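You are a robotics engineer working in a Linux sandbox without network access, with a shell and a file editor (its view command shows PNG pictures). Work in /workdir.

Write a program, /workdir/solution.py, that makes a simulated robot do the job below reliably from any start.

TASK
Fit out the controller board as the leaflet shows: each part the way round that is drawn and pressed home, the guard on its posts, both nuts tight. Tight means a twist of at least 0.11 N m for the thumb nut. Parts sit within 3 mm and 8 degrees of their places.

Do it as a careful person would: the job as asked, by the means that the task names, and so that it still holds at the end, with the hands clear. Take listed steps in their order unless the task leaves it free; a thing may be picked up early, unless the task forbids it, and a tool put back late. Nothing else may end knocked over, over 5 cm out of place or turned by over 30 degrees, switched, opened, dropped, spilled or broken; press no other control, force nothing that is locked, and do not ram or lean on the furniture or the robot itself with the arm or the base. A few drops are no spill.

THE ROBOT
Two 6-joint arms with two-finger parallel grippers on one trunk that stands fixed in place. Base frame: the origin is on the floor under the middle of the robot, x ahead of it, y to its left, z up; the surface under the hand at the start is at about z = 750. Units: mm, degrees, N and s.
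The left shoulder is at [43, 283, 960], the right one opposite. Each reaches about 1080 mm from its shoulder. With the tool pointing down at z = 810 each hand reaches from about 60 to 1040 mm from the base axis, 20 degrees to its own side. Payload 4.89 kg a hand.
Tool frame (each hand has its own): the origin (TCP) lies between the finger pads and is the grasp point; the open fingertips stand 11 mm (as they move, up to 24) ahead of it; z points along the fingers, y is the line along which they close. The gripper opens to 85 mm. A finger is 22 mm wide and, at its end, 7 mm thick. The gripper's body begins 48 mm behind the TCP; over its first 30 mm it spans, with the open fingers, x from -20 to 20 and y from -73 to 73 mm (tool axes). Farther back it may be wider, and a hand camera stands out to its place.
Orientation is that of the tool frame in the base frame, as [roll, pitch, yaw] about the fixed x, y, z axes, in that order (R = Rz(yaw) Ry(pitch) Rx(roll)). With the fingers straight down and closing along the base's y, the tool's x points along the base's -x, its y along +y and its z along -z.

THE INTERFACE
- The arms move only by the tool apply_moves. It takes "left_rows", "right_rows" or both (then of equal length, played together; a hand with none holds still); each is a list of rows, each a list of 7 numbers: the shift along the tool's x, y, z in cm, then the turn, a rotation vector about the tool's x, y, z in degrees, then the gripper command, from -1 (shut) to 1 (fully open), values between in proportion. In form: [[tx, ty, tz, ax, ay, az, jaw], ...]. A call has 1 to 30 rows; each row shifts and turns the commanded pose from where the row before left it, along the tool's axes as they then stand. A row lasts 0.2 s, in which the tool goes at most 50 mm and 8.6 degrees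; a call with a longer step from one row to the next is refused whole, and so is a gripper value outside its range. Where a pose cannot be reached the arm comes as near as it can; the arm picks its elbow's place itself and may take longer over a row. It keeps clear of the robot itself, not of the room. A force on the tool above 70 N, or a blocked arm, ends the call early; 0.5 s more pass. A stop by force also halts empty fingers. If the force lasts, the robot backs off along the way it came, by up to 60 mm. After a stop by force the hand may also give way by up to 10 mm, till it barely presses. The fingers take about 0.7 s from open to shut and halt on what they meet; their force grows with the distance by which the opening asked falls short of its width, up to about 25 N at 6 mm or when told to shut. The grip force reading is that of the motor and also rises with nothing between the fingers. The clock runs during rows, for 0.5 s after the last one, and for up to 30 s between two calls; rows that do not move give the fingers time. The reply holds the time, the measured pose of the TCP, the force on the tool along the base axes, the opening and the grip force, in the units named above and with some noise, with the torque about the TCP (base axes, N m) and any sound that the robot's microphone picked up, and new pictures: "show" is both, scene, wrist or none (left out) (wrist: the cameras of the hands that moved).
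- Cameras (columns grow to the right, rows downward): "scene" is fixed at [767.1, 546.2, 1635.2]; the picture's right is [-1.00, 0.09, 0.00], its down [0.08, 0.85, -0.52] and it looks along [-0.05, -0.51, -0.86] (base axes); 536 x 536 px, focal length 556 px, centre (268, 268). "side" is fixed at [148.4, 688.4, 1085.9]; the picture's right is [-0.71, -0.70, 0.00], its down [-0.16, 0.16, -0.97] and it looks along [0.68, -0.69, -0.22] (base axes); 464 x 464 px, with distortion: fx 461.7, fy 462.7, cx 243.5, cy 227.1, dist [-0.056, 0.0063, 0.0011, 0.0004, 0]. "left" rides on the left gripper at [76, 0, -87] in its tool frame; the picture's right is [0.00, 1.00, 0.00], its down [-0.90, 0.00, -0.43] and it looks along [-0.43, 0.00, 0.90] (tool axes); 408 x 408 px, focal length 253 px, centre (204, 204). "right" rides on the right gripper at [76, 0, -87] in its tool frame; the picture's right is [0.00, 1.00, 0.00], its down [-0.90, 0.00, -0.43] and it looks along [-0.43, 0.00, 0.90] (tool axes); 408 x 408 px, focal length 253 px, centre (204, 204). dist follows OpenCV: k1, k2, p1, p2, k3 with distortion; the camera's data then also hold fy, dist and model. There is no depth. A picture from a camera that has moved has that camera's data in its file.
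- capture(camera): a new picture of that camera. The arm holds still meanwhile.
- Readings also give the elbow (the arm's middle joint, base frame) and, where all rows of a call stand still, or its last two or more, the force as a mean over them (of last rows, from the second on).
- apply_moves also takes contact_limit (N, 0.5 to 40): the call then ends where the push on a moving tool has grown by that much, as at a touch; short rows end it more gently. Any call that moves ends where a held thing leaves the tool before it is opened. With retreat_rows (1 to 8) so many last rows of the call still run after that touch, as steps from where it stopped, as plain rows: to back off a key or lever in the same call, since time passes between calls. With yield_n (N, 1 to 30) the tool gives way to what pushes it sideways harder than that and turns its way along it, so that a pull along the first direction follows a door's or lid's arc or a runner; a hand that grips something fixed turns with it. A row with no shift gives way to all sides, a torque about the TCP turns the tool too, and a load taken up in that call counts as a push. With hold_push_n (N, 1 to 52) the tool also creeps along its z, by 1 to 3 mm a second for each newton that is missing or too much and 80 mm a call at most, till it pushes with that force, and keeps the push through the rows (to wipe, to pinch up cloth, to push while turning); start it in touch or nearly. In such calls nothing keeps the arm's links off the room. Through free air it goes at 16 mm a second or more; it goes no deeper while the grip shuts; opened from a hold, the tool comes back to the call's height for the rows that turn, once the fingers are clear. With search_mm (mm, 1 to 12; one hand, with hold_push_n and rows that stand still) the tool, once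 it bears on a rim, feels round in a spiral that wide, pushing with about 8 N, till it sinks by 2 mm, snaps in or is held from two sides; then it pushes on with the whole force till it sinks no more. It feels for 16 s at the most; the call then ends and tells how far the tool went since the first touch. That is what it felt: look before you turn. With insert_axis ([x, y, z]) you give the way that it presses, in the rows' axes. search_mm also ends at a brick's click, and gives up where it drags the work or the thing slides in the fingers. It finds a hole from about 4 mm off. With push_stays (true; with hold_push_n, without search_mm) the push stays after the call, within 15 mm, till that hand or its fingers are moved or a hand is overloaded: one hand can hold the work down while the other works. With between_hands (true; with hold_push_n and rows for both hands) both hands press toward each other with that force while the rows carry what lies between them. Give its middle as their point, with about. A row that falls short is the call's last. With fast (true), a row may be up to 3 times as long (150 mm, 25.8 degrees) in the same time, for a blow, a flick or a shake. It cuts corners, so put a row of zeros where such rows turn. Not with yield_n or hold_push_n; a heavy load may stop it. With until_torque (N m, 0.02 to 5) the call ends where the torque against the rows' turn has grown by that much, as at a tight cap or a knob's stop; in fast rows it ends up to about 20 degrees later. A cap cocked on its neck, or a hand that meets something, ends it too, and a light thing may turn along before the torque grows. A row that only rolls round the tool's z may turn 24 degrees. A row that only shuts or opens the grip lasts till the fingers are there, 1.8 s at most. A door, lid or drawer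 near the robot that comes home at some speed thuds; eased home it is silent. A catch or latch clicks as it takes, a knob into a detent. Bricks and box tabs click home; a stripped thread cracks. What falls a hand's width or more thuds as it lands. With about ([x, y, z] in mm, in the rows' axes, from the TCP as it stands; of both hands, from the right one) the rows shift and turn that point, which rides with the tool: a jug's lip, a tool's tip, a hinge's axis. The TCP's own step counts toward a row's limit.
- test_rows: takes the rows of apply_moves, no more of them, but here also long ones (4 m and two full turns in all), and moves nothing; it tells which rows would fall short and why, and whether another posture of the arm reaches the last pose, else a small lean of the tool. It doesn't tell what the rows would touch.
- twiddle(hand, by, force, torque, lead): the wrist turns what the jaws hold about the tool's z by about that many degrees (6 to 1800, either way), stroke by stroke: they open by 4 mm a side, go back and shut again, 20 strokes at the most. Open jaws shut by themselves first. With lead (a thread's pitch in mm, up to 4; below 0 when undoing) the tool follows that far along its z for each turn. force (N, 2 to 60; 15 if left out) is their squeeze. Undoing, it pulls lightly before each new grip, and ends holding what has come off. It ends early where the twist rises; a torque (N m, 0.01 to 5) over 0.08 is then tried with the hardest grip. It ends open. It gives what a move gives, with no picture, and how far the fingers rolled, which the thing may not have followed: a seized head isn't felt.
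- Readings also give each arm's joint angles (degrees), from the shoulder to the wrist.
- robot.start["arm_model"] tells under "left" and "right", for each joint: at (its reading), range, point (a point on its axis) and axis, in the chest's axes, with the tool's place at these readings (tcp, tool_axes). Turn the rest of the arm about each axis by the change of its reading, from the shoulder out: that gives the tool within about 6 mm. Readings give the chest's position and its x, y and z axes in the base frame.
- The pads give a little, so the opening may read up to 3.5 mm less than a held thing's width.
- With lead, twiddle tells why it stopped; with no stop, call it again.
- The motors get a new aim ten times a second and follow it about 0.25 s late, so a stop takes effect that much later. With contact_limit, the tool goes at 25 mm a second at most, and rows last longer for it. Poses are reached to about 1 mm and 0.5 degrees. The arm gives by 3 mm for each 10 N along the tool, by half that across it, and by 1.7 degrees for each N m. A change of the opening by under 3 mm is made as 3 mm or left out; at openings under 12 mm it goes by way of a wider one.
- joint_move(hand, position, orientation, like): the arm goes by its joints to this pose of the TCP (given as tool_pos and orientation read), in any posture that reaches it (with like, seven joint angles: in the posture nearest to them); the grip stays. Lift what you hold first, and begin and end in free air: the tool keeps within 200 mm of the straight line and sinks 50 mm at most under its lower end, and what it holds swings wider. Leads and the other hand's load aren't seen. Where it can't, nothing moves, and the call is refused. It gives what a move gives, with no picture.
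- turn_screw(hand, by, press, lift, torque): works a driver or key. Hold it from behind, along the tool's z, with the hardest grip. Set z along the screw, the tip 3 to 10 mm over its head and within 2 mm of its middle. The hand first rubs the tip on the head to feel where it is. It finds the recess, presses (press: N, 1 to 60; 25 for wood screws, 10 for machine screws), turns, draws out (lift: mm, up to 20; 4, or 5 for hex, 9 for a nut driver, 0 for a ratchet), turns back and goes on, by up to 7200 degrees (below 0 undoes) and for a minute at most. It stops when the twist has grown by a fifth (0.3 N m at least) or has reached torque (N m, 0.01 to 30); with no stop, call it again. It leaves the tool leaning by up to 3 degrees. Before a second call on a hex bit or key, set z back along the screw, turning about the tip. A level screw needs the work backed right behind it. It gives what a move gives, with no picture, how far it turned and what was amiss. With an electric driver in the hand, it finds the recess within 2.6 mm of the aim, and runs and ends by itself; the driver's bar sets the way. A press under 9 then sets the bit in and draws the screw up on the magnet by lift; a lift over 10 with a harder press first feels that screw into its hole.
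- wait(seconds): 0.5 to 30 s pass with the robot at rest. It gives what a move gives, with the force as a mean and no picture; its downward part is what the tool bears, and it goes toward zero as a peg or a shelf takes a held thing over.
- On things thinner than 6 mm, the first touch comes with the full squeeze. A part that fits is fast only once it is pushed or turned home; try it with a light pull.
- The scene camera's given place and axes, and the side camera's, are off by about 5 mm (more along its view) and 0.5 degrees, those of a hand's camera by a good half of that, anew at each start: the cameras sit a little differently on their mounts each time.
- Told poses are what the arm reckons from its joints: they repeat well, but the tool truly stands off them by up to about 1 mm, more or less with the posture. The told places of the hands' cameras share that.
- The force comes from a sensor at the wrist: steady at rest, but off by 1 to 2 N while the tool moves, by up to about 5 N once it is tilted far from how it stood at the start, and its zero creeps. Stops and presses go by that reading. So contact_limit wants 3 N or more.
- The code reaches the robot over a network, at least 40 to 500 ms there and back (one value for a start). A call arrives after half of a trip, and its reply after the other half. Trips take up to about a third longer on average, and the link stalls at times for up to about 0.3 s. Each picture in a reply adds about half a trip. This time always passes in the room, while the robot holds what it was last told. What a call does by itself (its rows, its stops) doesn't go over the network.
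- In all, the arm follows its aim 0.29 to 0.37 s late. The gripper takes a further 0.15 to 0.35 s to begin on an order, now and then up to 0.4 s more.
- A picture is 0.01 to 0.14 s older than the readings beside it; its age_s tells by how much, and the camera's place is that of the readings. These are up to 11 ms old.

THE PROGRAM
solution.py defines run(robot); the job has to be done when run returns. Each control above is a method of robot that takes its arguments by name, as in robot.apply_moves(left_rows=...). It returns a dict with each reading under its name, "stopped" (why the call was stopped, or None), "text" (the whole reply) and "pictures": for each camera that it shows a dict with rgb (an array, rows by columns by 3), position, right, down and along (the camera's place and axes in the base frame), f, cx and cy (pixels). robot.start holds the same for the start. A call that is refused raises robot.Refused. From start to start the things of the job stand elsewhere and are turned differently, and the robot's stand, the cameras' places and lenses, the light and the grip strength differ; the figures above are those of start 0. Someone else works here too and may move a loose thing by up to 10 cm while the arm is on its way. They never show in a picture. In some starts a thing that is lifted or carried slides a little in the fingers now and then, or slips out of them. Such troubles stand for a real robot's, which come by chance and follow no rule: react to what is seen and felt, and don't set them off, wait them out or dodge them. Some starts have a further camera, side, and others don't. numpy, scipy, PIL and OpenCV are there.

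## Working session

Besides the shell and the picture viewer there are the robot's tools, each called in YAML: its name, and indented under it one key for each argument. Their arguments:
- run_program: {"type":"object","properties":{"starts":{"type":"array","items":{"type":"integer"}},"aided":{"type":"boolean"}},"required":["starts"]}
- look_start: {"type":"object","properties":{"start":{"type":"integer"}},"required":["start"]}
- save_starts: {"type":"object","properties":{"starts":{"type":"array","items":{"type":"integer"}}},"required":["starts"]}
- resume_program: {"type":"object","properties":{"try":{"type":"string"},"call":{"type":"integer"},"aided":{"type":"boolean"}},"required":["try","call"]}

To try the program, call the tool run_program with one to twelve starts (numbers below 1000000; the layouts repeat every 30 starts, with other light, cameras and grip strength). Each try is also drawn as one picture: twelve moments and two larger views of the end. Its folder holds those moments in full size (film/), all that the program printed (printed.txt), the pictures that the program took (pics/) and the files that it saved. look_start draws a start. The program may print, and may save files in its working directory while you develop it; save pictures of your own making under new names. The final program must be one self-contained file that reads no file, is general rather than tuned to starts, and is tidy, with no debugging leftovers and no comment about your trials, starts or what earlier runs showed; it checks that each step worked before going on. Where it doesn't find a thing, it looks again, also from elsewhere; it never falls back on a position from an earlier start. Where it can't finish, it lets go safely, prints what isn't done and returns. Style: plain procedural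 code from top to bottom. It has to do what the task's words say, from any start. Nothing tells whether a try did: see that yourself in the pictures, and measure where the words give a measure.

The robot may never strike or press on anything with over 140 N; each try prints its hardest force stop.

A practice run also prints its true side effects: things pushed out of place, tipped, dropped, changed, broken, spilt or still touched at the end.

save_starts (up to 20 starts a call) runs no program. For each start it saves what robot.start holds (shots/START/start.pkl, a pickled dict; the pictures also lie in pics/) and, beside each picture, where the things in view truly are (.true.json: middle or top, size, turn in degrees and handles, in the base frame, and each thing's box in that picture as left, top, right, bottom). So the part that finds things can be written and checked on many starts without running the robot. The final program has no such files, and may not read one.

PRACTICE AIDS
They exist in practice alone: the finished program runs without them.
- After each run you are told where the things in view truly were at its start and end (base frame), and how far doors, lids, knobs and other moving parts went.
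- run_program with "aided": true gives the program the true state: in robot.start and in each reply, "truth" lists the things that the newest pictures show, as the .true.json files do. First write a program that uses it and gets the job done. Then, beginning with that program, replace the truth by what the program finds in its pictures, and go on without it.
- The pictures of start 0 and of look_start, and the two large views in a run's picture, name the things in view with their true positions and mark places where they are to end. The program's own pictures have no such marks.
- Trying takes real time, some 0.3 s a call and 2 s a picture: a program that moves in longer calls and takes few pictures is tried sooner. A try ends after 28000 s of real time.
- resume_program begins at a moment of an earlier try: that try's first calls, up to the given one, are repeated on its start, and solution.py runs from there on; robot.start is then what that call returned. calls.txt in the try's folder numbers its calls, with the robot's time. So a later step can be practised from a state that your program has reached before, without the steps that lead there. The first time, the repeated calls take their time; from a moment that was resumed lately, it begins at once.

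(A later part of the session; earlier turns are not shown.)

```bash
cd /workdir; ls; wc -l dev/*.py; cat dev/build.sh; cat dev/geo.py dev/p4_motion.py
```

```text
dev
log.txt
pics
runs
shots
solution.py
start0
    25 dev/avg.py
    35 dev/ba.py
    71 dev/base.py
    20 dev/boot.py
    14 dev/bv.py
    10 dev/cal.py
    15 dev/cmp.py
    34 dev/collect.py
    28 dev/crops.py
     8 dev/det.py
    46 dev/em.py
    52 dev/fitkit.py
    38 dev/fitparts.py
    18 dev/fv.py
   143 dev/geo.py
    45 dev/hooks.py
    14 dev/kit0.py
    16 dev/km.py
    18 dev/learn.py
    18 dev/learn2.py
    28 dev/lib.py
    10 dev/mont.py
    29 dev/ortho.py
    70 dev/p2_models.py
   502 dev/p3_vision.py
   167 dev/p4_motion.py
   129 dev/p5_find.py
   209 dev/p6_plan.py
   402 dev/p7_job.py
    21 dev/pl.py
    18 dev/pl2.py
    23 dev/r_full.py
    31 dev/r_mot.py
    12 dev/r_survey.py
    21 dev/r_test.py
    13 dev/sv.py
    22 dev/swatch.py
    22 dev/swatch_new.py
     9 dev/t1.py
    10 dev/t2.py
    14 dev/t3.py
    21 dev/undef.py
   165 dev/vis0.py
  2616 total
cd /workdir/dev; for f in geo swatch p2_models p3_vision p4_motion p5_find p6_plan p7_job "$@"; do [ -f $f.py ] && { cat $f.py; echo; echo; }; done > ../solution.py
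import functools, math, time, pickle
from types import SimpleNamespace
import cv2
import numpy as np
from scipy.spatial.transform import Rotation

HANDS = ("left", "right")
SIDE = {"left": 1, "right": -1}
OTHER = {"left": "right", "right": "left"}
EX, EY, EZ = np.eye(3)
DOWN = np.diag([-1.0, 1.0, -1.0])
S = SimpleNamespace()

def unit(v):
    v = np.asarray(v, float)
    return v / math.sqrt(v @ v)

def cross(a, b):
    return np.array([a[1] * b[2] - a[2] * b[1], a[2] * b[0] - a[0] * b[2], a[0] * b[1] - a[1] * b[0]])

def spin(vector):
    return cv2.Rodrigues(np.asarray(vector, float))[0]

def turn(axis, degrees):
    return spin(unit(axis) * np.radians(degrees))

def rotvec(R):
    return Rotation.from_matrix(R).as_rotvec()

def angle(a, b):
    return np.degrees(np.arccos(np.clip(unit(a) @ unit(b), -1, 1)))

def axes(z, x):
    z = unit(z)
    x = unit(x - z * (np.asarray(x) @ z))
    return np.array([x, cross(z, x), z]).T

def pose(p=(0, 0, 0), R=np.eye(3)):
    T = np.eye(4)
    T[:3, :3], T[:3, 3] = R, p
    return T

def inv(T):
    return pose(-T[:3, :3].T @ T[:3, 3], T[:3, :3].T)

def carry(T, points):
    return np.asarray(points) @ T[:3, :3].T + T[:3, 3]

def shifted(T, d):
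    return pose(T[:3, 3] + d, T[:3, :3])

def joints(hand, T):
    mirror = np.array([1.0, SIDE[hand], 1.0])
    z, x = T[:3, 2] * mirror, T[:3, 0] * mirror
    wrist = T[:3, 3] * mirror - 242 * z - (60, 420, 960)
    radius = np.hypot(wrist[0], wrist[1])
    if radius < 250:
        return None
    yaw = np.arctan2(wrist[1], wrist[0]) + np.arcsin(134 / radius)
    out = np.array([np.cos(yaw), np.sin(yaw), 0])
    across = np.array([-out[1], out[0], 0])
    link = np.array([-z[2] * across[1], z[2] * across[0], z[0] * across[1] - z[1] * across[0]])
    sine = np.linalg.norm(link)
    if sine < 1e-3:
        return None
    link /= sine
    fore = wrist - 100 * link
    u, v = fore @ out, fore[2]
    bend = (u * u + v * v - 425**2 - 392**2) / (2 * 425 * 392)
    if abs(bend) >= 1 or v < -90:
        return None
    elbow = np.arccos(bend)
    shoulder = np.arctan2(u, v) - np.arctan2(392 * np.sin(elbow), 425 + 392 * bend)
    pitch = (np.degrees(shoulder + elbow - np.arctan2(-link[2], link @ out)) + 76) % 360 - 76
    roll = np.arctan2(cross(link, x) @ z, -link @ x)
    q = np.degrees([-yaw, shoulder, elbow, 0, np.arctan2(sine, -z @ across), roll])
    q[3] = pitch
    return q

def reachable(hand, T, elbow=14, roll=169):
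    q = joints(hand, T)
    return q is not None and q[2] > elbow and q[1] < 105 and -55 < q[3] < 255 and 18 < q[4] < 162 and abs(q[5]) < roll

def tip(width):
    return np.sqrt(57.15**2 - (width / 2 - 5.5) ** 2) - 33.0

def blocks(spans, T=np.eye(4)):
    """Boxes given as (x0, x1, y0, y1, z0, z1) in the frame T, as rows of middle, half size and axes."""
    s = np.array(spans, float).reshape(-1, 3, 2)
    return np.hstack([carry(T, s.mean(2)), np.abs(s[:, :, 1] - s[:, :, 0]) / 2, np.tile(T[:3, :3].ravel(), (len(s), 1))])

def spread(boxes, poses):
    """The boxes, given in a frame, at each of these poses of the frame: poses x boxes x 15."""
    R, p = poses[:, None, :3, :3], poses[:, None, :3, 3]
    middles = (R @ boxes[:, :3, None])[..., 0] + p
    turns = (R @ boxes[:, 6:].reshape(-1, 3, 3)).reshape(len(poses), -1, 9)
    return np.concatenate([middles, np.broadcast_to(boxes[:, 3:6], middles.shape), turns], 2)


def hand_spans(width, narrow=None):
    t, w = tip(width), width / 2
    n = w if narrow is None else narrow / 2
    lead = max(t, tip(2 * n))
    spans = []
    for s in (1, -1):
        spans += [(-11, 11, s * n, s * (w + 7), t - 37, lead), (-8, 8, s * (n + 6), s * (w + 13), t - 42, lead - 6),
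                  (-19, 19, s * n, s * (w + 32), t - 58, lead - 37)]
    reach = min(w + 55, 76)
    return spans + [(-20, 20, -reach, reach, -100, max(t - 58, -48)), (-42, 42, -44, 44, -290, -100),
                    (38, 100, -24, 24, -128, -83), (-59, -35, -24, 24, -123, -83)]

def gaps(A, B, far=25.0):
    """Lower bounds of the distances between all boxes of A and all of B (below 0: they overlap)."""
    d = B[None, :, :3] - A[:, None, :3]
    RA, RB = A[:, 6:].reshape(-1, 3, 3), B[:, 6:].reshape(-1, 3, 3)
    ea, eb = np.einsum("nij,nj->ni", np.abs(RA), A[:, 3:6]), np.einsum("nij,nj->ni", np.abs(RB), B[:, 3:6])
    out = (np.abs(d) - ea[:, None] - eb[None]).max(2)
    i, j = np.nonzero(out < far)
    if len(i):
        a, b = RA[i].transpose(0, 2, 1), RB[j].transpose(0, 2, 1)
        mixed = np.cross(a[:, :, None], b[:, None]).reshape(-1, 9, 3)
        size = np.linalg.norm(mixed, axis=2, keepdims=True)
        tests = np.concatenate([a, b, np.where(size > 1e-3, mixed / np.maximum(size, 1e-3), a[:, :1])], 1)
        reach = (np.abs(tests @ RA[i]) * A[i, None, 3:6]).sum(2) + (np.abs(tests @ RB[j]) * B[j, None, 3:6]).sum(2)
        out[i, j] = np.maximum(out[i, j], (np.abs(tests @ d[i, j][:, :, None])[:, :, 0] - reach).max(1))
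    return out

def line(hand, A, B, step=45.0, swing=8.0):
    """Poses from A (left out) to B: straight, with the wrist rolling the way that its range allows."""
    qa, qb = joints(hand, A), joints(hand, B)
    tilt = angle(A[:3, 2], B[:3, 2])
    pivot = np.cross(A[:3, 2], B[:3, 2])
    pivot = unit(pivot) if tilt > 1e-3 else EZ
    twist = np.degrees(rotvec((turn(pivot, tilt) @ A[:3, :3]).T @ B[:3, :3])[2])
    if qa is not None and qb is not None:
        wanted = -SIDE[hand] * (qb[5] - qa[5])
        twist += 360 * round((wanted - twist) / 360)
    count = max(1, int(np.ceil(max(np.linalg.norm(B[:3, 3] - A[:3, 3]) / step, np.hypot(tilt, twist) / swing))))
    return [pose(A[:3, 3] + (B[:3, 3] - A[:3, 3]) * f, turn(pivot, tilt * f) @ A[:3, :3] @ turn(EZ, twist * f))
            for f in np.arange(1, count + 1) / count]

def read_pose(reply, hand):
    return pose(reply[hand + "_tool_pos"], Rotation.from_euler("xyz", reply[hand + "_orientation"], degrees=True).as_matrix())
class Setback(Exception):
    """A step did not work out."""


def tool(hand):
    return read_pose(S.last, hand)


def opening(hand):
    return S.last[hand + "_width"]


def move(hand, path=(), jaw=None, still=1, show=None, **options):
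    """Takes a hand through these poses and lets it settle. Gives the reason of a stop, if there was one."""
    if jaw is not None:
        S.jaw[hand] = float(np.clip(jaw, 0, 85))
    T, rows = tool(hand), []
    for U in path:
        step, T = inv(T) @ U, U
        rows.append([*step[:3, 3] / 10, *np.degrees(rotvec(step[:3, :3]))])
    rows = [[*map(float, row), S.jaw[hand] / 42.5 - 1] for row in rows + [[0] * 6] * still]
    for i in range(0, len(rows), 30):
        if show and i + 30 >= len(rows):
            options["show"] = show
        S.last = S.robot.apply_moves(**{hand + "_rows": rows[i:i + 30]}, **options)
        S.snaps += any(words.startswith("heard") and "snap" in words for words in S.last["text"].splitlines())
        if S.last["stopped"]:
            break
    return S.last["stopped"]


def slide(hand, goal, step=10, **options):
    return move(hand, line(hand, tool(hand), goal, step, 6), **options)


def creep(hand, goal, limit):
    """Goes straight to the goal by ever shorter steps. Says whether it met that much force on the way."""
    start, left = tool(hand), [0.0]
    distance = np.linalg.norm(goal[:3, 3] - start[:3, 3])
    while left[-1] < distance:
        left.append(left[-1] + np.clip(left[-1] / 6, 1.1, 4))
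    path = [shifted(goal, (start - goal)[:3, 3] * rest / left[-1]) for rest in left[-2::-1]]
    return bool(move(hand, path, contact_limit=limit))


def home_in(hand, goal, point):
    """Meets a near pose closely, as judged at this point of the tool. The arm ignores tiny steps, so each try comes from further up."""
    for _ in range(3):
        above = shifted(goal, 2.5 * EZ)
        move(hand, line(hand, tool(hand), above, 5, 3) + [above, goal])
        if np.linalg.norm((carry(tool(hand), point) - carry(goal, point))[:2]) < 0.4:
            return


def backed(T, distance):
    return shifted(T, -distance * T[:3, 2])


def lying(*leave_out):
    return [part for part in S.parts if not any(part is other for other in (*leave_out, *S.held.values()))]


def hand_boxes(hand, T):
    """The hand at T with what it holds, as boxes."""
    own = blocks(hand_spans(max(opening(hand), S.jaw[hand]), min(opening(hand), 85 if S.held[hand] else S.jaw[hand])), T)
    part = S.held[hand]
    return own if part is None else np.vstack([own, blocks(S.shape[part.kind].spans, T @ part.in_hand)])


def room(*leave_out):
    """All that stands on the table, as boxes: the kit, the leaflet, the things behind it and the parts."""
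    boxes = [blocks(S.kit.spans, S.K), blocks(S.leaflet.spans, S.K @ LEAFLET), blocks([(125, 400, -700, 700, -4, 60)], S.K)]
    return np.vstack(boxes + [boxes_of(part) for part in lying(*leave_out)])


def around(hand):
    """All that this hand has to keep clear of."""
    return np.vstack([room(), hand_boxes(OTHER[hand], tool(OTHER[hand]))])


def clearance(hand, path, obstacles):
    """How near the hand comes to the obstacles along these poses (below 0 also where the arm cannot reach)."""
    if not all(reachable(hand, T, 6, 176) for T in path):
        return -99
    return gaps(spread(hand_boxes(hand, np.eye(4)), np.array(path)).reshape(-1, 15), obstacles, 13).min()


def route(hand, A, B, obstacles):
    """A free way from A to B: straight if it can be, else up, across and down. None if there is none."""
    tight = [min(6, clearance(hand, [T], obstacles) - 1) for T in (A, B)]
    for height in (None, 70, 100, 140, 190):
        for lean in (0, 1, 2)[:1 if height is None else 3]:
            rises = [0 if height is None else max(0, S.K[2, 3] + height - T[2, 3]) for T in (A, B)]
            a, b = [shifted(T, rise * (EZ, EZ - 0.6 * EX, -T[:3, 2])[lean]) for T, rise in zip((A, B), rises)]
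            legs = [(A, a, tight[0]), (a, b, min(tight) if height is None else 12), (b, B, tight[1])]
            legs = [leg for leg in legs if not np.allclose(leg[0], leg[1])]
            if all(clearance(hand, line(hand, T, U, 10, 5), obstacles) > margin > -3 for T, U, margin in legs):
                return [V for T, U, margin in legs for V in line(hand, T, U, 45 if margin > 5 else 20) + [U]][:-1]
    return None


def travel(hand, goal, jaw=None, show=None):
    """Brings a hand to the goal through free air."""
    if jaw is not None:
        S.jaw[hand] = float(jaw)
    obstacles = around(hand)
    path = route(hand, tool(hand), goal, obstacles)
    for via in (backed(goal, 60), backed(tool(hand), 60), pose([S.K[0, 3] - 150, S.K[1, 3] + SIDE[hand] * 150, 930], DOWN), rest_pose(hand)):
        if path is None:
            legs = route(hand, tool(hand), via, obstacles), route(hand, via, goal, obstacles)
            path = None if None in legs else legs[0] + [via] + legs[1]
    if path is None:
        raise Setback(f"the {hand} hand finds no free way")
    stop = move(hand, path, show=show)
    if stop:
        raise Setback(f"the {hand} hand was stopped: {stop}")
    if np.linalg.norm(tool(hand)[:3, 3] - goal[:3, 3]) > 6:
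        raise Setback(f"the {hand} hand fell short")


def rest_pose(hand):
    return pose([S.K[0, 3] - 190, SIDE[hand] * 400 + S.K[1, 3] / 2, 950], DOWN)


def rest(hand):
    if np.linalg.norm(tool(hand)[:3, 3] - rest_pose(hand)[:3, 3]) > 10:
        travel(hand, rest_pose(hand))


def snap(hand):
    """The hand camera's present view, with the fingers and the other hand masked."""
    if hand not in S.last["pictures"]:
        S.last = {**S.last, **S.robot.capture(camera=hand)}
    view = make_view(S.last["pictures"][hand], tool(hand) @ S.mount[hand])
    view.tool = tool(hand)
    return paint(view, [(fingers(opening(h)), tool(h)) for h in HANDS])


def viewpoint(hand, goal, pivot):
    """The goal pose, leaned back about the pivot and raised as far as reach and room demand, with a cost for that."""
    obstacles = around(hand)
    across = np.cross(pivot - (60, SIDE[hand] * 420, 0), EZ)
    for rise, lean in sorted(((r, a) for r in range(0, 61, 12) for a in range(0, 41, 5)), key=sum):
        T = shifted(nudged(goal, pivot, np.r_[0, 0, 0, unit(across) * np.radians(lean)]), rise * EZ)
        if reachable(hand, T, 22) and clearance(hand, [T], obstacles) > 10:
            return rise + lean, T
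    return 150, None


def look(hand, poses):
    """Views from these poses, as far as the hand gets there."""
    views = []
    for T in poses:
        if T is not None:
            travel(hand, T, show="wrist")
            views.append(snap(hand))
    return views


def camera_over(hand, place, yaw, offset):
    """The upright tool pose, turned by yaw on the kit, that puts the camera at this offset from a place."""
    R = S.K[:3, :3] @ turn(EZ, yaw)
    return pose(place + R @ offset - R @ DOWN @ S.mount[hand][:3, 3], R @ DOWN)


def with_kit(view, parts=()):
    return paint(view, [(S.kit, S.K), (S.leaflet, S.K @ LEAFLET)] + [(S.shape[part.kind], part.T) for part in parts])
```

```bash
cd /workdir; cat dev/p2_models.py dev/hooks.py dev/r_full.py; head -c 1500 dev/swatch.py
```

```text
def box(x, y, dx, dy, z0, z1, *kind):
    return (x - dx / 2, x + dx / 2, y - dy / 2, y + dy / 2, z0, z1, *kind)


def pair(x, y, *rest):
    return [box(x, y, *rest), box(-x, -y, *rest)]


MAT_HEIGHT, SEAT, SHOULDER = 754, 21.6, 43.8
AREA = (-190, 125, -390, 410)
SYMMETRIC, ROUND = ("plug", "red fuse", "blue fuse", "guard"), ("knob", "nut")
PARTS = {
    "driver": [box(0, 0, 20.8, 15.6, 2.4, 4, "purple"), box(3, 0, 13, 10.2, 4, 17, "metal"), box(-7.7, 0, 4.9, 5.9, 4, 8, "yellow"),
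               *pair(0, 6.35, 20, 2.4, 0, 2.4, "black"), *pair(0, 6.35, 18.8, 1, -6, 0, "pins")],
    "display": [box(0, 0, 27.8, 27.8, 2.4, 4, "pcb"), box(2.1, 0, 21, 19.7, 4, 8.4, "black"), box(10.4, 0, 4.4, 19.7, 8.3, 8.5, "yellow"),
                *pair(0, 12, 10, 2.4, 0, 2.4, "black"), *pair(0, 12, 8.6, 1, -6, 0, "pins")],
    "processor": [box(0, 0, 19, 44.8, 2.4, 4, "navy"), box(0, -5, 12.3, 18, 4, 7.8, "metal"), box(0, 18.5, 8.9, 7.9, 4, 7.8, "white"),
                  *pair(7.6, 0, 2.4, 37.8, 0, 2.4, "black"), *pair(7.6, 0, 1, 36.6, -6, 0, "pins")],
    "plug": [box(0, 0, 11.8, 19.6, 0, 15.7, "plug"), *pair(0, 5, 5.8, 3.6, -7, 0, "plug"), *pair(0, 5, 5.6, 5.6, 15.7, 16.1, "metal", "round")],
    "red fuse": [box(0, 0, 18.8, 5.3, 0, 12.1, "red"), *pair(4.7, 0, 5.3, 0.7, -6.8, 0, "metal")],
    "blue fuse": [box(0, 0, 18.8, 5.3, 0, 12.1, "blue"), *pair(4.7, 0, 5.3, 0.7, -6.8, 0, "metal")],
    "relay": [box(0, 0, 15.2, 22.4, 0, 24.6, "black"), box(0, 7.9, 15, 6.4, 24.6, 24.7, "orange"), box(0, 7.8, 10, 6, 24.7, 26.9, "orange"),
              box(0, 6, 6.2, 0.9, -8, 0, "metal"), box(0, -6, 4.6, 0.9, -8, 0, "metal")],
    "knob": [box(0, 0, 19.4, 19.4, 0.5, 15.5, "orange", "round"), box(0, 0, 6, 6, 0.3, 1, "bore", "round")],
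    "nut": [box(0, 0, 19, 19, 3.3, 11.8, "brass", "round"), box(0, 0, 10, 10, 0, 3.3, "brass", "round"), box(0, 0, 5.5, 5.5, 11, 12, "bore", "round")],
    "guard": [box(0, 0, 30, 166, 0, 4, "white"), *pair(0, 72, 5.7, 5.7, 3, 4.05, "other", "round"), box(0, 0, 12, 15, 3, 4.05, "other"),
              *pair(0, 40, 12, 15, 3, 4.05, "other")],
}
# Which of its directions can point up when a part rests on a flat surface.
UPS = dict.fromkeys(PARTS, [EZ, -EZ, EX, -EX, EY, -EY])
UPS.update(driver=[EZ, -EZ, (-1, 0, 0.1), (1, 0, -0.58), (0, 1, -0.23), (0, -1, -0.23)], knob=[EZ, -EZ], nut=[EZ, -EZ], guard=[EZ],
           display=[EZ, -EZ, (0.65, 0, 1), (-0.65, 0, 1), (0, 1, 0.25), (0, -1, 0.25)])
SOCKETS = {"driver": [(6, 68), (6, 28), (6, -12)], "display": [(-40, 12)], "processor": [(-40, 72)], "plug": [(50, 68), (50, 28), (50, -12)],
           "red fuse": [(-40, -28)], "blue fuse": [(-40, -55)], "relay": [(46, -86), (5, -86)]}
SOCKET_SIZE = {"driver": (25.2, 19.8), "display": (16.1, 30.7), "processor": (22.1, 43.2), "plug": (14.4, 22.4), "red fuse": (22.1, 9.3),
               "blue fuse": (22.1, 9.3), "relay": (17.3, 25.1)}
HOLDERS = [(44, 285, 18, 26), (44, 230, 18, 26), (44, 175, 18, 26), (-16, 285, 29, 23.7), (-16, 230, 23.7, 29), (-16, 175, 29, 23.7),
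           (-78, 270, 20, 34.5), (-78, 190, 47, 26), (42, -175, 21, 29), (-18, -175, 29, 21), (-80, -175, 26, 13), (-80, -230, 26, 13)]
POSTS = [(6, 100), (6, -44)]
BOARD = [box(0, 0, 146, 236, 0, 5.2, "metal"), box(0, 0, 130, 220, 11, 12.6, "pcb"), box(-40, -92, 13, 13, 12.6, 21, "metal"),
         box(-40, -92, 6, 6, 21, 32, "metal", "round"),
         *[box(x, y, *SOCKET_SIZE[kind], 12.6, SEAT, "plug" if kind == "plug" else "black") for kind in SOCKETS for x, y in SOCKETS[kind]],
         *[box(x, y, 9, 9, 12.6, SHOULDER, "post", "round") for x, y in POSTS], *[box(x, y, 5, 5, SHOULDER, 55, "metal", "round") for x, y in POSTS]]
BENCH = [box(132, 100, 600, 1400, -30, -4, "table"), box(-368, 100, 400, 1400, -30, -4, "pad"), box(-20, 0, 200, 646, -4, 0, "mat"), *[box(*h, 0, 10.7, "black") for h in HOLDERS],
         box(40, -275, 5, 60, 0, 12, "wood"), box(-50, -275, 5, 60, 0, 12, "wood"), *pair(76, 0, 3.3, 143, 0, 8, "wood"), *pair(0, 121.3, 89, 3.3, 0, 8, "wood")]
USUAL_EVIDENCE = {"driver": 700, "display": 1100, "processor": 900, "plug": 1100, "red fuse": 700, "blue fuse": 600, "relay": 1400, "knob": 800,
                  "nut": 700, "guard": 10000}
LEAFLET = pose([85, 0, 0], turn(EY, 19))
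ORDER = ["driver"] * 3 + ["display", "processor"] + ["plug"] * 3 + ["red fuse", "blue fuse", "relay", "relay", "knob", "guard", "nut", "nut"]
# Where the fingers may pinch a part: the axis along which they close, the block between them, a cost.
PINCHES = {
    "driver": [(1, box(3, 0, 13, 10.2, 4, 17), 0), (0, box(3, 0, 13, 10.2, 8, 17), 2), (0, box(0, 0, 20.8, 15.6, 0, 4), 0),
               (1, box(0, 0, 20.8, 15.6, 0, 4), 0)],
    "display": [(1, box(0, 0, 27.8, 27.8, 1, 4), 0), (0, box(0, 0, 27.8, 27.8, 1, 4), 1), (1, box(2.1, 0, 21, 19.7, 4, 8.4), 1)],
    "processor": [(0, box(0, 0, 19, 44.8, 1, 4), 0), (1, box(0, 0, 19, 44.8, 2, 4), 2), (0, box(0, -5, 12.3, 18, 4, 7.8), 2)],
    "plug": [(axis, box(0, 0, 12, 20, 0, 15.7), 0) for axis in (0, 1)] + [(2, box(0, 0, 6, 14, -7, 16), 4)],
    "red fuse": [(axis, box(0, 0, 19, 5.5, 0, 12.1), 0) for axis in (0, 1)] + [(2, box(0, 0, 15, 4, -7, 12.1), 4)],
    "relay": [(axis, box(0, 0, 15.5, 22.6, 0, 24.6), 0) for axis in (0, 1)],
    "knob": [(1, box(0, 0, 4, 19.6, 0.5, 15.5), 0), (0, box(0, 0, 19.6, 4, 0.5, 15.5), 0), (2, box(0, 0, 14, 14, 0, 16), 4)],
    "nut": [(1, box(0, 0, 4, 19.4, 3.3, 11.8), 0), (0, box(0, 0, 19.4, 4, 3.3, 11.8), 0), (2, box(0, 0, 8, 8, 0, 12), 4)],
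    "guard": [(0, box(0, 0, 30, 30, 0, 4), 0)],
}
PINCHES["blue fuse"] = PINCHES["red fuse"]
PLACES = {kind: [(x, y, SEAT) for x, y in SOCKETS[kind]] for kind in SOCKETS}
PLACES.update(knob=[(-40, -92, 22)], guard=[(6, 28, SHOULDER)], nut=[(x, y, SHOULDER + 4) for x, y in POSTS])
LEAD = {"driver": 6, "display": 6, "processor": 6, "plug": 7, "red fuse": 7, "blue fuse": 7, "relay": 8, "knob": 10, "guard": 12, "nut": 8.7}
CROWN = {"driver": (3, 0, 17), "display": (0, 0, 8.4), "processor": (0, 0, 7.8), "plug": (0, 0, 16), "red fuse": (0, 0, 12.1),
         "blue fuse": (0, 0, 12.1), "relay": (0, -5, 24.6), "knob": (0, 0, 15.5)}

GUARD_RESTS = [(-5, -275, 12), (-5, -294, 12), (12, 175, 10.7), (12, 230, 10.7), (12, -175, 10.7)]
import os, traceback
_LOG = open('log.txt', 'a'); _N = [0]
np.set_printoptions(precision=2, suppress=True, linewidth=200)
def note(*a):
    print('%7.1f' % S.last.get('time', 0), *a, file=_LOG, flush=True)
_snap = snap
def snap(hand):
    v = _snap(hand); _N[0] += 1; v.n = _N[0]
    ok, png = cv2.imencode('.png', v.rgb)
    with open('views.pkl', 'ab') as f:
        pickle.dump(dict(n=v.n, png=png, f=v.f, hand=hand, tools={h: tool(h) for h in HANDS}, widths={h: opening(h) for h in HANDS}, mount=S.mount[hand], K=getattr(S, 'K', None), time=S.last['time'], tag=getattr(S, 'tag', '')), f)
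    return v
def save_state(name='state'):
    pickle.dump({k: getattr(S, k) for k in ('K', 'mount', 'told_mount', 'parts', 'held', 'jaw')}, open(name + '.pkl', 'wb'))
def remember(views, fit):
    with open('fits.pkl', 'ab') as f:
        pickle.dump(dict(ns=[v.n for v in views], kind=fit.kind, T=fit.T, score=fit.score, share=fit.share, tag=getattr(S, 'tag', ''), time=S.last['time'], parts=[(p.kind, p.T) for p in lying()]), f)
def sounds():
    return ' | '.join(l for l in S.last['text'].split('\n') if any(w in l.lower() for w in ('sound', 'click', 'thud', 'heard')))
def truth_near(p):
    T = S.last.get('truth') or []
    T = T.get('things', []) if isinstance(T, dict) else T
    T = [t for t in T if 'centre' in t]
    if not T: return None
    t = min(T, key=lambda t: np.linalg.norm(np.array(t['centre']) - p))
    return t['name'], t['centre'], t.get('yaw'), t.get('tilt')
ALWAYS_PRESS = False
def test_error(kind): return np.zeros(3)
class Logged:
    def __init__(self, robot):
        self.robot, self.start, self.Refused, self.n, self.f = robot, robot.start, robot.Refused, 0, open('moves.txt', 'a')
    def __getattr__(self, name):
        def call(**k):
            c0 = time.process_time() - getattr(self, 'c', 0) if 'c' in vars(self) else 0
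            try: r = getattr(self.robot, name)(**k)
            except self.Refused as e:
                print('REFUSED', name, e, file=self.f, flush=True); raise
            self.n += 1; self.c = time.process_time()
            h = k.get('hand') or k.get('camera') or ('left' if 'left_rows' in k else 'right')
            rows = k.get(h + '_rows', [])
            extra = [l for l in r['text'].split('\n') if not l.startswith(('left', 'right', 'chest', 'time'))]
            print(self.n, r.get('time'), 'cpu %.1f' % c0, name[:7], h, len(rows), {a: b for a, b in k.items() if 'rows' not in a and a != 'hand'} or '', r.get(h + '_tool_pos'), r.get(h + '_orientation'), r.get(h + '_wrist_force'), r.get(h + '_width'), ' | '.join(extra)[:400], file=self.f, flush=True)
            if any('heard' in l for l in extra) or (r.get('stopped') and 'contact_limit' not in k): note('      >>', name, ' | '.join(extra)[:300])
            return r
        return call
def run(robot):
    try:
        start(Logged(robot))
        pickle.dump(robot.start.get('truth'), open('truth.pkl', 'wb'))
        locate_kit()
        S.tag = 'cal'
        for hand in HANDS[::-1]:
            calibrate_hand(hand)
        failed = []
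        for kind in ORDER:
            note('=====', kind, 'call', S.robot.n)
            save_state('at%d' % S.robot.n)
            try:
                if not fit_next(kind):
                    note('FAILED', kind); failed.append(kind)
                    recover(0)
            except Exception:
                note(traceback.format_exc()); failed.append(kind + '!')
                recover(0)
        recover(0)
        save_state('end')
        print('failed', failed)
    except Exception: note(traceback.format_exc()); print(traceback.format_exc()[-300:])
SWATCHES = {
    "mat": "101e1a 141a1d 212c31 2f3e46 38474e 3e515d 455a67 495f6e 546d7d 5f7c8e 607c8f 688495 678699 6a889b 718ea0 7e949f",
    "table": "492a0b 9b5d1b 9c5d1a a66422 ab671f c67920 c97c24 cb7d22 c67e35 be8048 d7872a dd8e30 e79838 ebae5f e7c395 f5f1e8",
    "black": "0a0a0a 0a0e0a 09110c 0d0f10 161514 2c211a 272927 252c27 2a2a29 292c2d 2e2e2e 32302e 35322e 373532 383839 454342",
    "plug": "030c04 081f0a 0c2913 293215 22532d 2b542c 296539 316f3d 436538 327240 33733f 367742 3a7c43 3a8148 3f7f45 6fa572",
    "pcb": "102716 0f381e 293c28 1e4b2d 105b32 165e35 1b5a34 1c6037 305538 26603a 2d5d3c 5c5323 535e45 596c54 577a5f a0b4a2",
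    "purple": "170d1a 1a0f24 251714 241820 2d2330 3f2a49 3f3252 43285b 443c48 5b4848 553b70 6a4d6f 653c86 6a4286 6f5784 9a89a3",
    "navy": "0e1527 21252f 182a4f 24355e 123673 1b3972 213a6d 313e62 27427a 314575 3b4d79 4e5261 546285 737e9d 979cad d6d4d3",
    "red": "2e1314 480f0e 432a2a 6b2b28 ad2e10 c72f25 dc2d20 dc3125 dd3327 dd352a dc3a30 dd453c e36b61 ec9f97 e9c1ba ebe1dd",
    "blue": "1f1616 112039 102847 262c3f 183d6d 406aa8 2d70c4 2c71c6 3178ce 337dd5 3c7dce 3785de 3a89e1 5290db 6a93d2 acc1e0",
    "orange": "3b1d0c 33221b 442616 5b2b0e 984912 9c552a d8711a d47428 cf732f ed8f39 ee933e ed9441 eb9950 eaa66c e5b58f e8e6dd",
    "yellow": "4a370b 49370e 50401d 503e2a 91741f a08011 a7840b a18116 ac8807 a18119 aa891f b08f1f bc9a28 c3a236 dccb71 ece8dc",
    "brass": "0b2e06 23350b 342d0c 313114 313323 503d11 67400d 5e4715 624b17 644d18 6
```

```bash
cd /workdir; cat dev/p5_find.py dev/p6_plan.py
```

```text
def camera_pose(picture):
    return pose(picture["position"], np.column_stack([picture[name] for name in ("right", "down", "along")]))


def start(robot):
    S.robot, S.last, S.parts, S.K, S.snaps, S.lost = robot, robot.start, [], None, 0, True
    S.jaw, S.held = dict.fromkeys(HANDS, 85.0), dict.fromkeys(HANDS)
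    S.told_mount = inv(tool("left")) @ camera_pose(S.last["pictures"]["left"])
    S.mount = dict.fromkeys(HANDS, S.told_mount)
    prepare()


def locate_kit():
    """Finds the kit in the overview, or from above with a hand's camera."""
    picture = S.last["pictures"]["scene"]
    S.K = find_kit(paint(make_view(picture, camera_pose(picture)), []))
    for hand in HANDS:
        if S.K is None:
            slide(hand, pose([680, SIDE[hand] * 120, 1100], DOWN), 45, show="wrist")
            S.K = find_kit(snap(hand))
            slide(hand, pose([550, SIDE[hand] * 400, 1050], DOWN), 45)
    if S.K is None:
        raise Setback("the board was not found")


def calibrate_hand(hand):
    """Looks at the board from all round, to learn how this hand's camera sits and just where the kit is."""
    rest(OTHER[hand])
    for height in (95, 120, 145):
        poses = []
        for yaw, x, y, tilt in ((140, 0, 40, 0), (75, 0, 20, 0), (20, 0, 0, 25), (0, -30, 0, 0), (-75, 0, -20, 0), (-140, 0, -40, 0)):
            place = carry(S.K, [x, y, 0])
            poses.append(viewpoint(hand, pose(place + height * EZ, S.K[:3, :3] @ turn(EZ, yaw) @ turn(EY, -tilt) @ DOWN), place)[1])
        S.K, shares = calibrate(hand, look(hand, poses), S.K)
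        note("calibrated", hand, S.K[:3, 3], (inv(S.told_mount) @ S.mount[hand])[:3, 3], shares)
        if np.median(shares) > 0.2:
            return
        S.mount[hand] = S.told_mount
    raise Setback(f"the {hand} camera does not make out the board")


def follow_kit(views, place, shape):
    """Brings the pose of the kit, and of all that lies on it, into line with what these views show round a place."""
    held = [(S.shape[part.kind], tool(hand) @ part.in_hand) for hand, part in S.held.items() if part]
    views = [paint(with_kit(view, lying()), held) for view in views]
    for reach in (4, 12):
        K = vote(views, shape, S.K, lattice(reach, 0.8), 3 * reach + 2)
        K, share = refine(views, shape, K, (3, 2.5, 2, 1.5), stiffness(np.eye(3), (3, 3, 0.5), (0.02, 0.02, 0.1)))
        if share > 0.24:
            break
    local, level = carry(inv(S.K), place), turn(EZ, np.degrees(rotvec(K[:3, :3])[2]))
    if share < 0.28 or np.linalg.norm(carry(K, local) - place) > 1: note("kit", carry(K, local) - place, np.degrees(rotvec(K[:3, :3] @ S.K[:3, :3].T)), round(share, 2))
    if share > 0.24:
        K = pose(carry(K, local) - level @ local, level)
        for part in lying():
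            part.T = K @ inv(S.K) @ part.T
        S.K = K
    return share > 0.24


def survey(thorough):
    """Flies over the kit and finds all parts that are not yet fitted. A thorough survey goes further out, and lower."""
    S.tag = "survey"
    views = []
    for hand in HANDS:
        rest(OTHER[hand])
        move(hand, jaw=85)
        rows = range(-440, 481, 57) if thorough else range(-340, 381, 80)
        places = [carry(S.K, [(-90, 30)[i % 2] if thorough else -35, y, 0]) for i, y in enumerate(rows)]
        places = [place for place in places if (place[1] > 20) == (hand == "left")][::SIDE[hand]]
        offset = [-30, 0, 165 if thorough else 200]
        views += look(hand, [viewpoint(hand, camera_over(hand, place, -90 * SIDE[hand], offset), place)[1] for place in places])
    S.parts, S.lost = [part for part in S.parts if part.fitted], False
    follow_kit(sorted(views, key=lambda view: np.linalg.norm((view.camera - S.K)[:3, 3]))[:3], S.K[:3, 3], S.kit)
    wanted = list(ORDER)
    for part in S.parts:
        wanted.remove(part.kind)
    for part in detect([with_kit(view, S.parts) for view in views], wanted):
        part.fitted, part.tries = False, 0
        S.parts.append(part)
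    note("surveyed", "missing", len(ORDER) - len(S.parts), [(part.kind, middle_of(part).round().tolist(), round(float(part.score), 2)) for part in S.parts if not part.fitted])
    save_state("state" if len(wanted) == len(ORDER) else "later")


def inspect(part):
    """Measures from close by how a loose part lies, and its neighbours with it."""
    S.tag = "inspect " + part.kind
    place, options = middle_of(part), []
    hand = "left" if place[1] > 20 else "right"
    rest(OTHER[hand])
    S.jaw[hand] = 85
    for yaw, cost in ((-90 * SIDE[hand], 0), (0, 5), (90 * SIDE[hand], 10), (150, 15), (-150, 15)):
        if not options or min(option[0] for option in options) > cost + 15:
            spots = [viewpoint(hand, camera_over(hand, place, yaw, offset), place) for offset in ((-10, 50, 122), (-10, -50, 122), (-85, 0, 122))]
            options.append((cost + sum(spot[0] for spot in spots), [spot[1] for spot in spots]))
    views = look(hand, min(options, key=lambda option: option[0])[1])
    if len(views) < 2:
        raise Setback(f"the {part.kind} cannot be seen from close by")
    follow_kit(views, place, S.kit)
    for other in lying(part):
        if not other.fitted and np.linalg.norm(middle_of(other) - place) < 60 + S.shape[other.kind].radius:
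            fit = polish([with_kit(view, lying(other)) for view in views], other.kind, other.T)
            if fit.score > 0.55:
                other.T = fit.T
    views = [with_kit(view, lying(part)) for view in views]
    fit = search(views, part.kind, middle_of(part), guesses=[part.T])
    note("inspect", part.kind, hand, middle_of(fit), "moved", middle_of(fit) - middle_of(part), round(apart(part.kind, fit.T, part.T), 1), "tilt", round(angle(fit.T[:3, 2], EZ), 1), "score", round(fit.score, 2), round(fit.share, 2), truth_near(middle_of(fit)))
    remember(views, fit)
    if fit.score < 0.45:
        forget(part)
        raise Setback(f"the {part.kind} is not where it was")
    part.T = fit.T


def forget(part):
    S.parts, S.lost = [other for other in S.parts if other is not part], True


def glance(view, part, T, shifts, give):
    """The part's fit in one view, near T: across the line of sight it is free, along it and in its turns it gives but little."""
    shape = S.shape[part.kind]
    sight = axes(carry(T, shape.middle) - view.camera[:3, 3], view.tool[:3, 1])
    view = with_kit(view, lying(part))
    U = vote([view], shape, T, shifts @ sight.T)
    fit = rate([view], part.kind, *refine([view], shape, U, (3, 2.5, 2, 1.5), stiffness(sight, (2, 2, 0.1), (give, 0.2, 0.2))))
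    fit.off = np.linalg.norm(middle_of(fit) - carry(T, shape.middle))
    note("glance", part.kind, (middle_of(fit) - carry(T, shape.middle)) @ view.tool[:3, :3], round(apart(part.kind, fit.T, T), 1), "score", round(fit.score, 2), round(fit.share, 2))
    remember([view], fit)
    return fit
def least_gap(boxes, poses, obstacles):
    """For each pose of the boxes, how near they come to the obstacles (up to 8 mm)."""
    if not len(poses) or not len(obstacles):
        return np.full(len(poses), 8.0)
    return np.concatenate([np.minimum(gaps(spread(boxes, chunk).reshape(-1, 15), obstacles, 8).reshape(len(chunk), -1).min(1), 8)
                           for chunk in np.array_split(poses, len(poses) // 200 + 1)])


def jaws_gap(ways, frame, obstacles, extra):
    """The same for the hand at each of these grips on a part, with its fingers anywhere between shut on it and so much wider."""
    out, widths = np.zeros(len(ways)), np.array([way.width for way in ways])
    for width in np.unique(widths):
        poses = frame @ np.array([way.grip for way in ways if way.width == width])
        out[widths == width] = least_gap(blocks(hand_spans(width + extra, width)), poses, obstacles)
    return out


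def changed(way, **changes):
    return SimpleNamespace(**{**vars(way), **changes})


@functools.cache
def grips(kind):
    """All ways to hold a part: the tool's pose in the part's frame, the width between the fingers and a cost."""
    ways = []
    for axis, spans, cost in PINCHES[kind]:
        spans, y = np.reshape(spans, (3, 2)), np.eye(3)[axis]
        centre, width = spans.mean(1), np.ptp(spans[axis])
        face = np.stack(np.meshgrid(*[[0] if a == axis else np.linspace(*spans[a], 13) - centre[a] for a in range(3)]), -1).reshape(-1, 3)
        for z in [turn(y, a) @ np.eye(3)[axis - 1] for a in range(0, 360, 15)]:
            x = np.cross(y, z)
            for depth in [d for d in (3.5, 4, 4.5, 5.2, 6, 7, 8.5, 10, 12, 15, 19) if d < np.ptp(face @ z) + 6]:
                end = (face @ z).min() + depth
                for offset in (0,) if kind in ROUND and abs(z[2]) > 0.9 else np.arange(-20, 21, 2):
                    side, ahead = 11 - np.abs(face @ x - offset), end - face @ z
                    inside = np.minimum(np.minimum(side, ahead), 0.7 * (side + ahead - 3))
                    if inside.max() > 3.4:
                        lever = np.sqrt(face[inside > 0].var(0).sum())
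                        total = cost + 20 / (min(inside.max(), 8) - 1) + 10 / (lever + 0.5) + 0.1 * abs(offset)
                        ways += [SimpleNamespace(grip=pose(centre + offset * x + (end - tip(width)) * z, axes(z, s * x)), width=width, rough=False, cost=total)
                                 for s in (1, -1)]
    free = jaws_gap([changed(way, width=way.width + 0.8) for way in ways], np.eye(4), blocks(S.shape[kind].spans), 0) > 0.2
    return [way for way, ok in zip(ways, free) if ok]


def pinches(part):
    """Ways to pinch a part from above at any angle. It may turn as the fingers shut, so they serve only to move it."""
    shape, ways = S.shape[part.kind], []
    for R in [turn(EZ, yaw) @ turn(EY, lean) @ DOWN for yaw in range(0, 360, 10) for lean in (0, 20, -20, 35, -35)]:
        x, y, z = ((carry(part.T, np.vstack([shape.points, shape.hull])) - middle_of(part)) @ R).T
        for end in z.min() + np.array([4, 4.6, 6, 8, 11]):
            for offset in (0, 5, -5, 9, -9):
                inside = np.minimum(11 - np.abs(x - offset), end - z)
                met = inside > -0.5
                sides = [met & (s * y > (s * y[met]).max(initial=0) - 0.8) & (inside > 2.4) for s in (1, -1)]
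                if sides[0].any() and sides[1].any():
                    width, spots = np.ptp(y[met]), [x[side] for side in sides]
                    skew = np.abs(spots[0][:, None] - spots[1]).min() / width
                    if skew < 0.6:
                        G = pose(middle_of(part) + R @ [offset, y[met].min() + width / 2, end - tip(width)], R)
                        hold = min(inside[side].max() for side in sides)
                        ways.append(SimpleNamespace(grip=inv(part.T) @ G, width=np.ceil(width), rough=True,
                                                    cost=6 + 10 * skew + 20 / min(hold, 8) + abs(offset) / 4))
    return ways


def cheapest(ways, count=None):
    return sorted([way for way in ways if way.cost < np.inf], key=lambda way: way.cost)[:count]


def slant(T):
    """How far a tool leans from pointing straight down."""
    return math.degrees(math.acos(max(-1, min(-T[2, 2], 1))))


def nearby(boxes, place, radius=150):
    return boxes[gaps(blocks([np.repeat(place, 2) + [-1, 1] * 3]), boxes, 0)[0] < radius]


def strain(hand, T, away=30, elbow=16):
    """A cost for how awkward a pose is for the arm, also so far back along the tool; infinite beyond its reach."""
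    if not (reachable(hand, T, elbow) and reachable(hand, backed(T, away), elbow - 4)):
        return np.inf
    q = joints(hand, T)
    return max(0, 35 - q[2]) / 12 + abs(q[5]) / 150 + max(0, abs(q[5]) - 150) / 8 + max(0, abs(q[4] - 90) - 55) / 8


def picks(part, grips, gap, obstacles):
    """Those of the grips with which a hand can take a part from where it lies, with so much room round the fingers. The best first."""
    out, obstacles = [], nearby(obstacles, middle_of(part))
    for spun in range(0, 90, 15) if part.kind in ROUND else (0,):
        spun = pose(R=turn(EZ, spun))
        T = part.T @ spun
        ways = [way for way in grips if slant(T @ way.grip) < 50]
        for extra, cost in ((10, 0), (6.5, 1), (3.5, 3)):
            left = jaws_gap(ways, T, obstacles, extra)
            out += [changed(way, spun=spun, extra=extra, cost=way.cost + cost + slant(T @ way.grip) / 20 + 1.5 / (free - gap + 0.8))
                    for way, free in zip(ways, left) if free > gap]
            ways = [way for way, free in zip(ways, left) if free <= gap]
    return cheapest(changed(way, hand=hand, cost=way.cost + strain(hand, part.T @ way.spun @ way.grip))
                    for way in cheapest(out, 900) for hand in HANDS)


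def any_pick(part, obstacles):
    """The best way to take a part only to lay it down elsewhere. None if the fingers have no room."""
    ways = grips(part.kind) + (pinches(part) if part.kind not in ROUND + ("guard",) else [])
    for gap in (0.6, -0.2):
        for way in picks(part, ways, gap, obstacles):
            return way
    return None


def next_place(kind):
    return PLACES[kind][sum(part.fitted and part.kind == kind for part in S.parts)]


def seats(part, ways, spare=0):
    """Those of the grips with which a hand can set a part into its next place, each with the part's pose on the kit."""
    kind, place, out = part.kind, next_place(part.kind), []
    obstacles = nearby(room(part), carry(S.K, place))
    ways = [changed(way, aside=np.linalg.norm(carry(way.grip, 20 * EZ)[:2])) for way in ways
            if slant(way.grip) < (1 if kind == "nut" else 31) + 3 * spare]
    ways = [way for way in ways if way.aside < 13 + spare]
    for spun in range(0, 360, 30) if kind in ROUND else (0, 180) if kind in SYMMETRIC else (0,):
        local = pose(place, turn(EZ, spun))
        T = S.K @ local
        full, part_way = [jaws_gap(ways, shifted(T, rise * EZ), obstacles, 8) > 0.9 - 0.3 * spare for rise in (0, 1.5 + spare / 2)]
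        out += [changed(way, hand=hand, local=local, cost=way.cost + 3 * (not whole) + slant(way.grip) / 5 + way.aside / 2.5
                        + strain(hand, T @ way.grip, 15, (10 if kind == "nut" else 18) - spare))
                for way, whole, ok in zip(ways, full, part_way) if ok for hand in HANDS]
    return cheapest(out)


def meeting(kind, giver, A, B, width):
    """The part's pose for both hands to be at it (at A and B in its frame), low over the kit and at ease. None if there is none."""
    across, down = A[:3, 2] - B[:3, 2], A[:3, 2] + B[:3, 2]
    opposed = np.linalg.norm(down) < 0.9
    frame = axes(across, down if np.linalg.norm(down) > 0.1 else A[:3, 0])
    boxes = np.vstack([blocks(hand_spans(width + 12, width), A), blocks(hand_spans(85, 5), B), blocks(hand_spans(85, 5), backed(B, 30))])
    tries = [(abs(yaw) / 40 + abs(roll) / (90 if opposed else 20) + height / 25 + abs(S.K[1, 3] + y) / 200, yaw, roll, height, y)
             for yaw in range(-60, 61, 15) for roll in (range(-180, 180, 30) if opposed else (0, -20, 20))
             for height in (55, 80, 120) for y in (-160, 160)]
    best, obstacles = (np.inf, None), room()
    for cost, yaw, roll, height, y in sorted(tries):
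        if cost < best[0]:
            R = turn(EZ, yaw) @ turn(EY, roll) @ axes(-SIDE[giver] * EY, -EZ) @ frame.T
            T = pose(carry(S.K, [-35, y, height]) - R @ S.shape[kind].middle, R)
            cost += 2 * strain(giver, T @ A, 45, 25) + 2 * strain(OTHER[giver], T @ B, 45, 25)
            if cost < best[0] and least_gap(boxes, T[None], obstacles)[0] > 7.9:
                best = cost, T
    return best[1]


def sample(ways, count):
    """So many different ones of these grips: the best, and ever fewer of the others."""
    ways = cheapest({(way.hand, way.grip.tobytes()): way for way in cheapest(ways)[::-1]}.values())
    spare = max(0, len(ways) - count)
    return [ways[i + int(spare * (i / count) ** 3)] for i in range(min(count, len(ways)))]


def pair_costs(gives, takes, gap):
    """What each grip to give costs together with each grip to take; infinite where the hands have no room beside each other."""
    costs = np.full((len(gives), len(takes)), np.inf)
    for j, take in enumerate(takes):
        fit = [i for i, give in enumerate(gives) if give.hand != take.hand and -0.55 < give.grip[:3, 2] @ take.grip[:3, 2] < 0.4]
        room_left = jaws_gap([gives[i] for i in fit], np.eye(4), blocks(hand_spans(take.width + 9, take.width), take.grip), 8)
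        costs[fit, j] = [gives[i].cost + take.cost + 3 / free if free > gap else np.inf for i, free in zip(fit, room_left)]
    return costs


def takeover(part, gives, gap, changes):
    """The best pair of grips to give and to take a part, for it to be seated after at most so many changes of hands. None if there is none."""
    gives = sample(gives, 700)
    takes = sample(seats(part, grips(part.kind)), 260 if len(gives) > 1 else 1500)
    for change in range(changes):
        if change:
            sideways = sample([changed(way, hand=hand) for way in grips(part.kind) if abs(way.grip[2, 2]) < 0.55 for hand in HANDS], 1400)
            onward = pair_costs(sideways, sample(takes, 200), 1.5).min(1, initial=np.inf)
            takes = sample([changed(way, cost=cost) for way, cost in zip(sideways, onward)], 260 if len(gives) > 1 else 1500)
        costs = pair_costs(gives, takes, gap)
        for i, j in zip(*np.unravel_index(costs.argsort(None)[[*range(min(costs.size, 8)), *range(8, min(costs.size, 200), 16)]], costs.shape)):
            if costs[i, j] < np.inf and meeting(part.kind, gives[i].hand, gives[i].grip, takes[j].grip, gives[i].width) is not None:
                return gives[i], takes[j]
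    return None


def whole_way(part, changes):
    """The best pick from which a part gets into its place, with one hand or by changing hands. None if there is none."""
    ways = picks(part, grips(part.kind), 0.7, room(part))
    costs = {(way.hand, way.grip.tobytes()): way.cost for way in seats(part, grips(part.kind))[::-1]}
    for way in cheapest([changed(way, cost=way.cost + costs.get((way.hand, way.grip.tobytes()), np.inf)) for way in ways], 1):
        return way
    pair = takeover(part, ways, 1.2, changes) if ways and costs else None
    return pair and pair[0]


def free_spots(part):
    """Places to lay a part down with room round them, the best first. The guard rests on its rack or across two holders."""
    if part.kind == "guard":
        loose = np.vstack([boxes_of(other) for other in lying(part) if not other.fitted] + [blocks(S.board.spans[:1], S.K)])
        free = gaps(blocks([box(x, y, 166, 30, 0, 20) for x, y, _ in GUARD_RESTS], S.K), loose, 80).min(1)
        return [carry(S.K, GUARD_RESTS[i]) for i in np.argsort(-free) if free[i] > 1]
    spots = carry(S.K, np.mgrid[-100:41:10, -300:301:10, 0:1].reshape(3, -1).T)
    obstacles = room(part)
    obstacles = obstacles[obstacles[:, 2] + np.abs(obstacles[:, 12:] * obstacles[:, 3:6]).sum(1) > S.K[2, 3] + 1]
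    posts = spread(blocks([(-0.1, 0.1, -0.1, 0.1, 2, 38)]), np.array([pose(spot) for spot in spots]))[:, 0]
    free = np.minimum(gaps(posts, obstacles, 50).min(1) - S.shape[part.kind].radius, 22)
    order = np.argsort(np.abs(spots[:, 1]) / 40 + spots[:, 0] / 30 - free)
    return [spots[i] for i in order if free[i] > 0]
```

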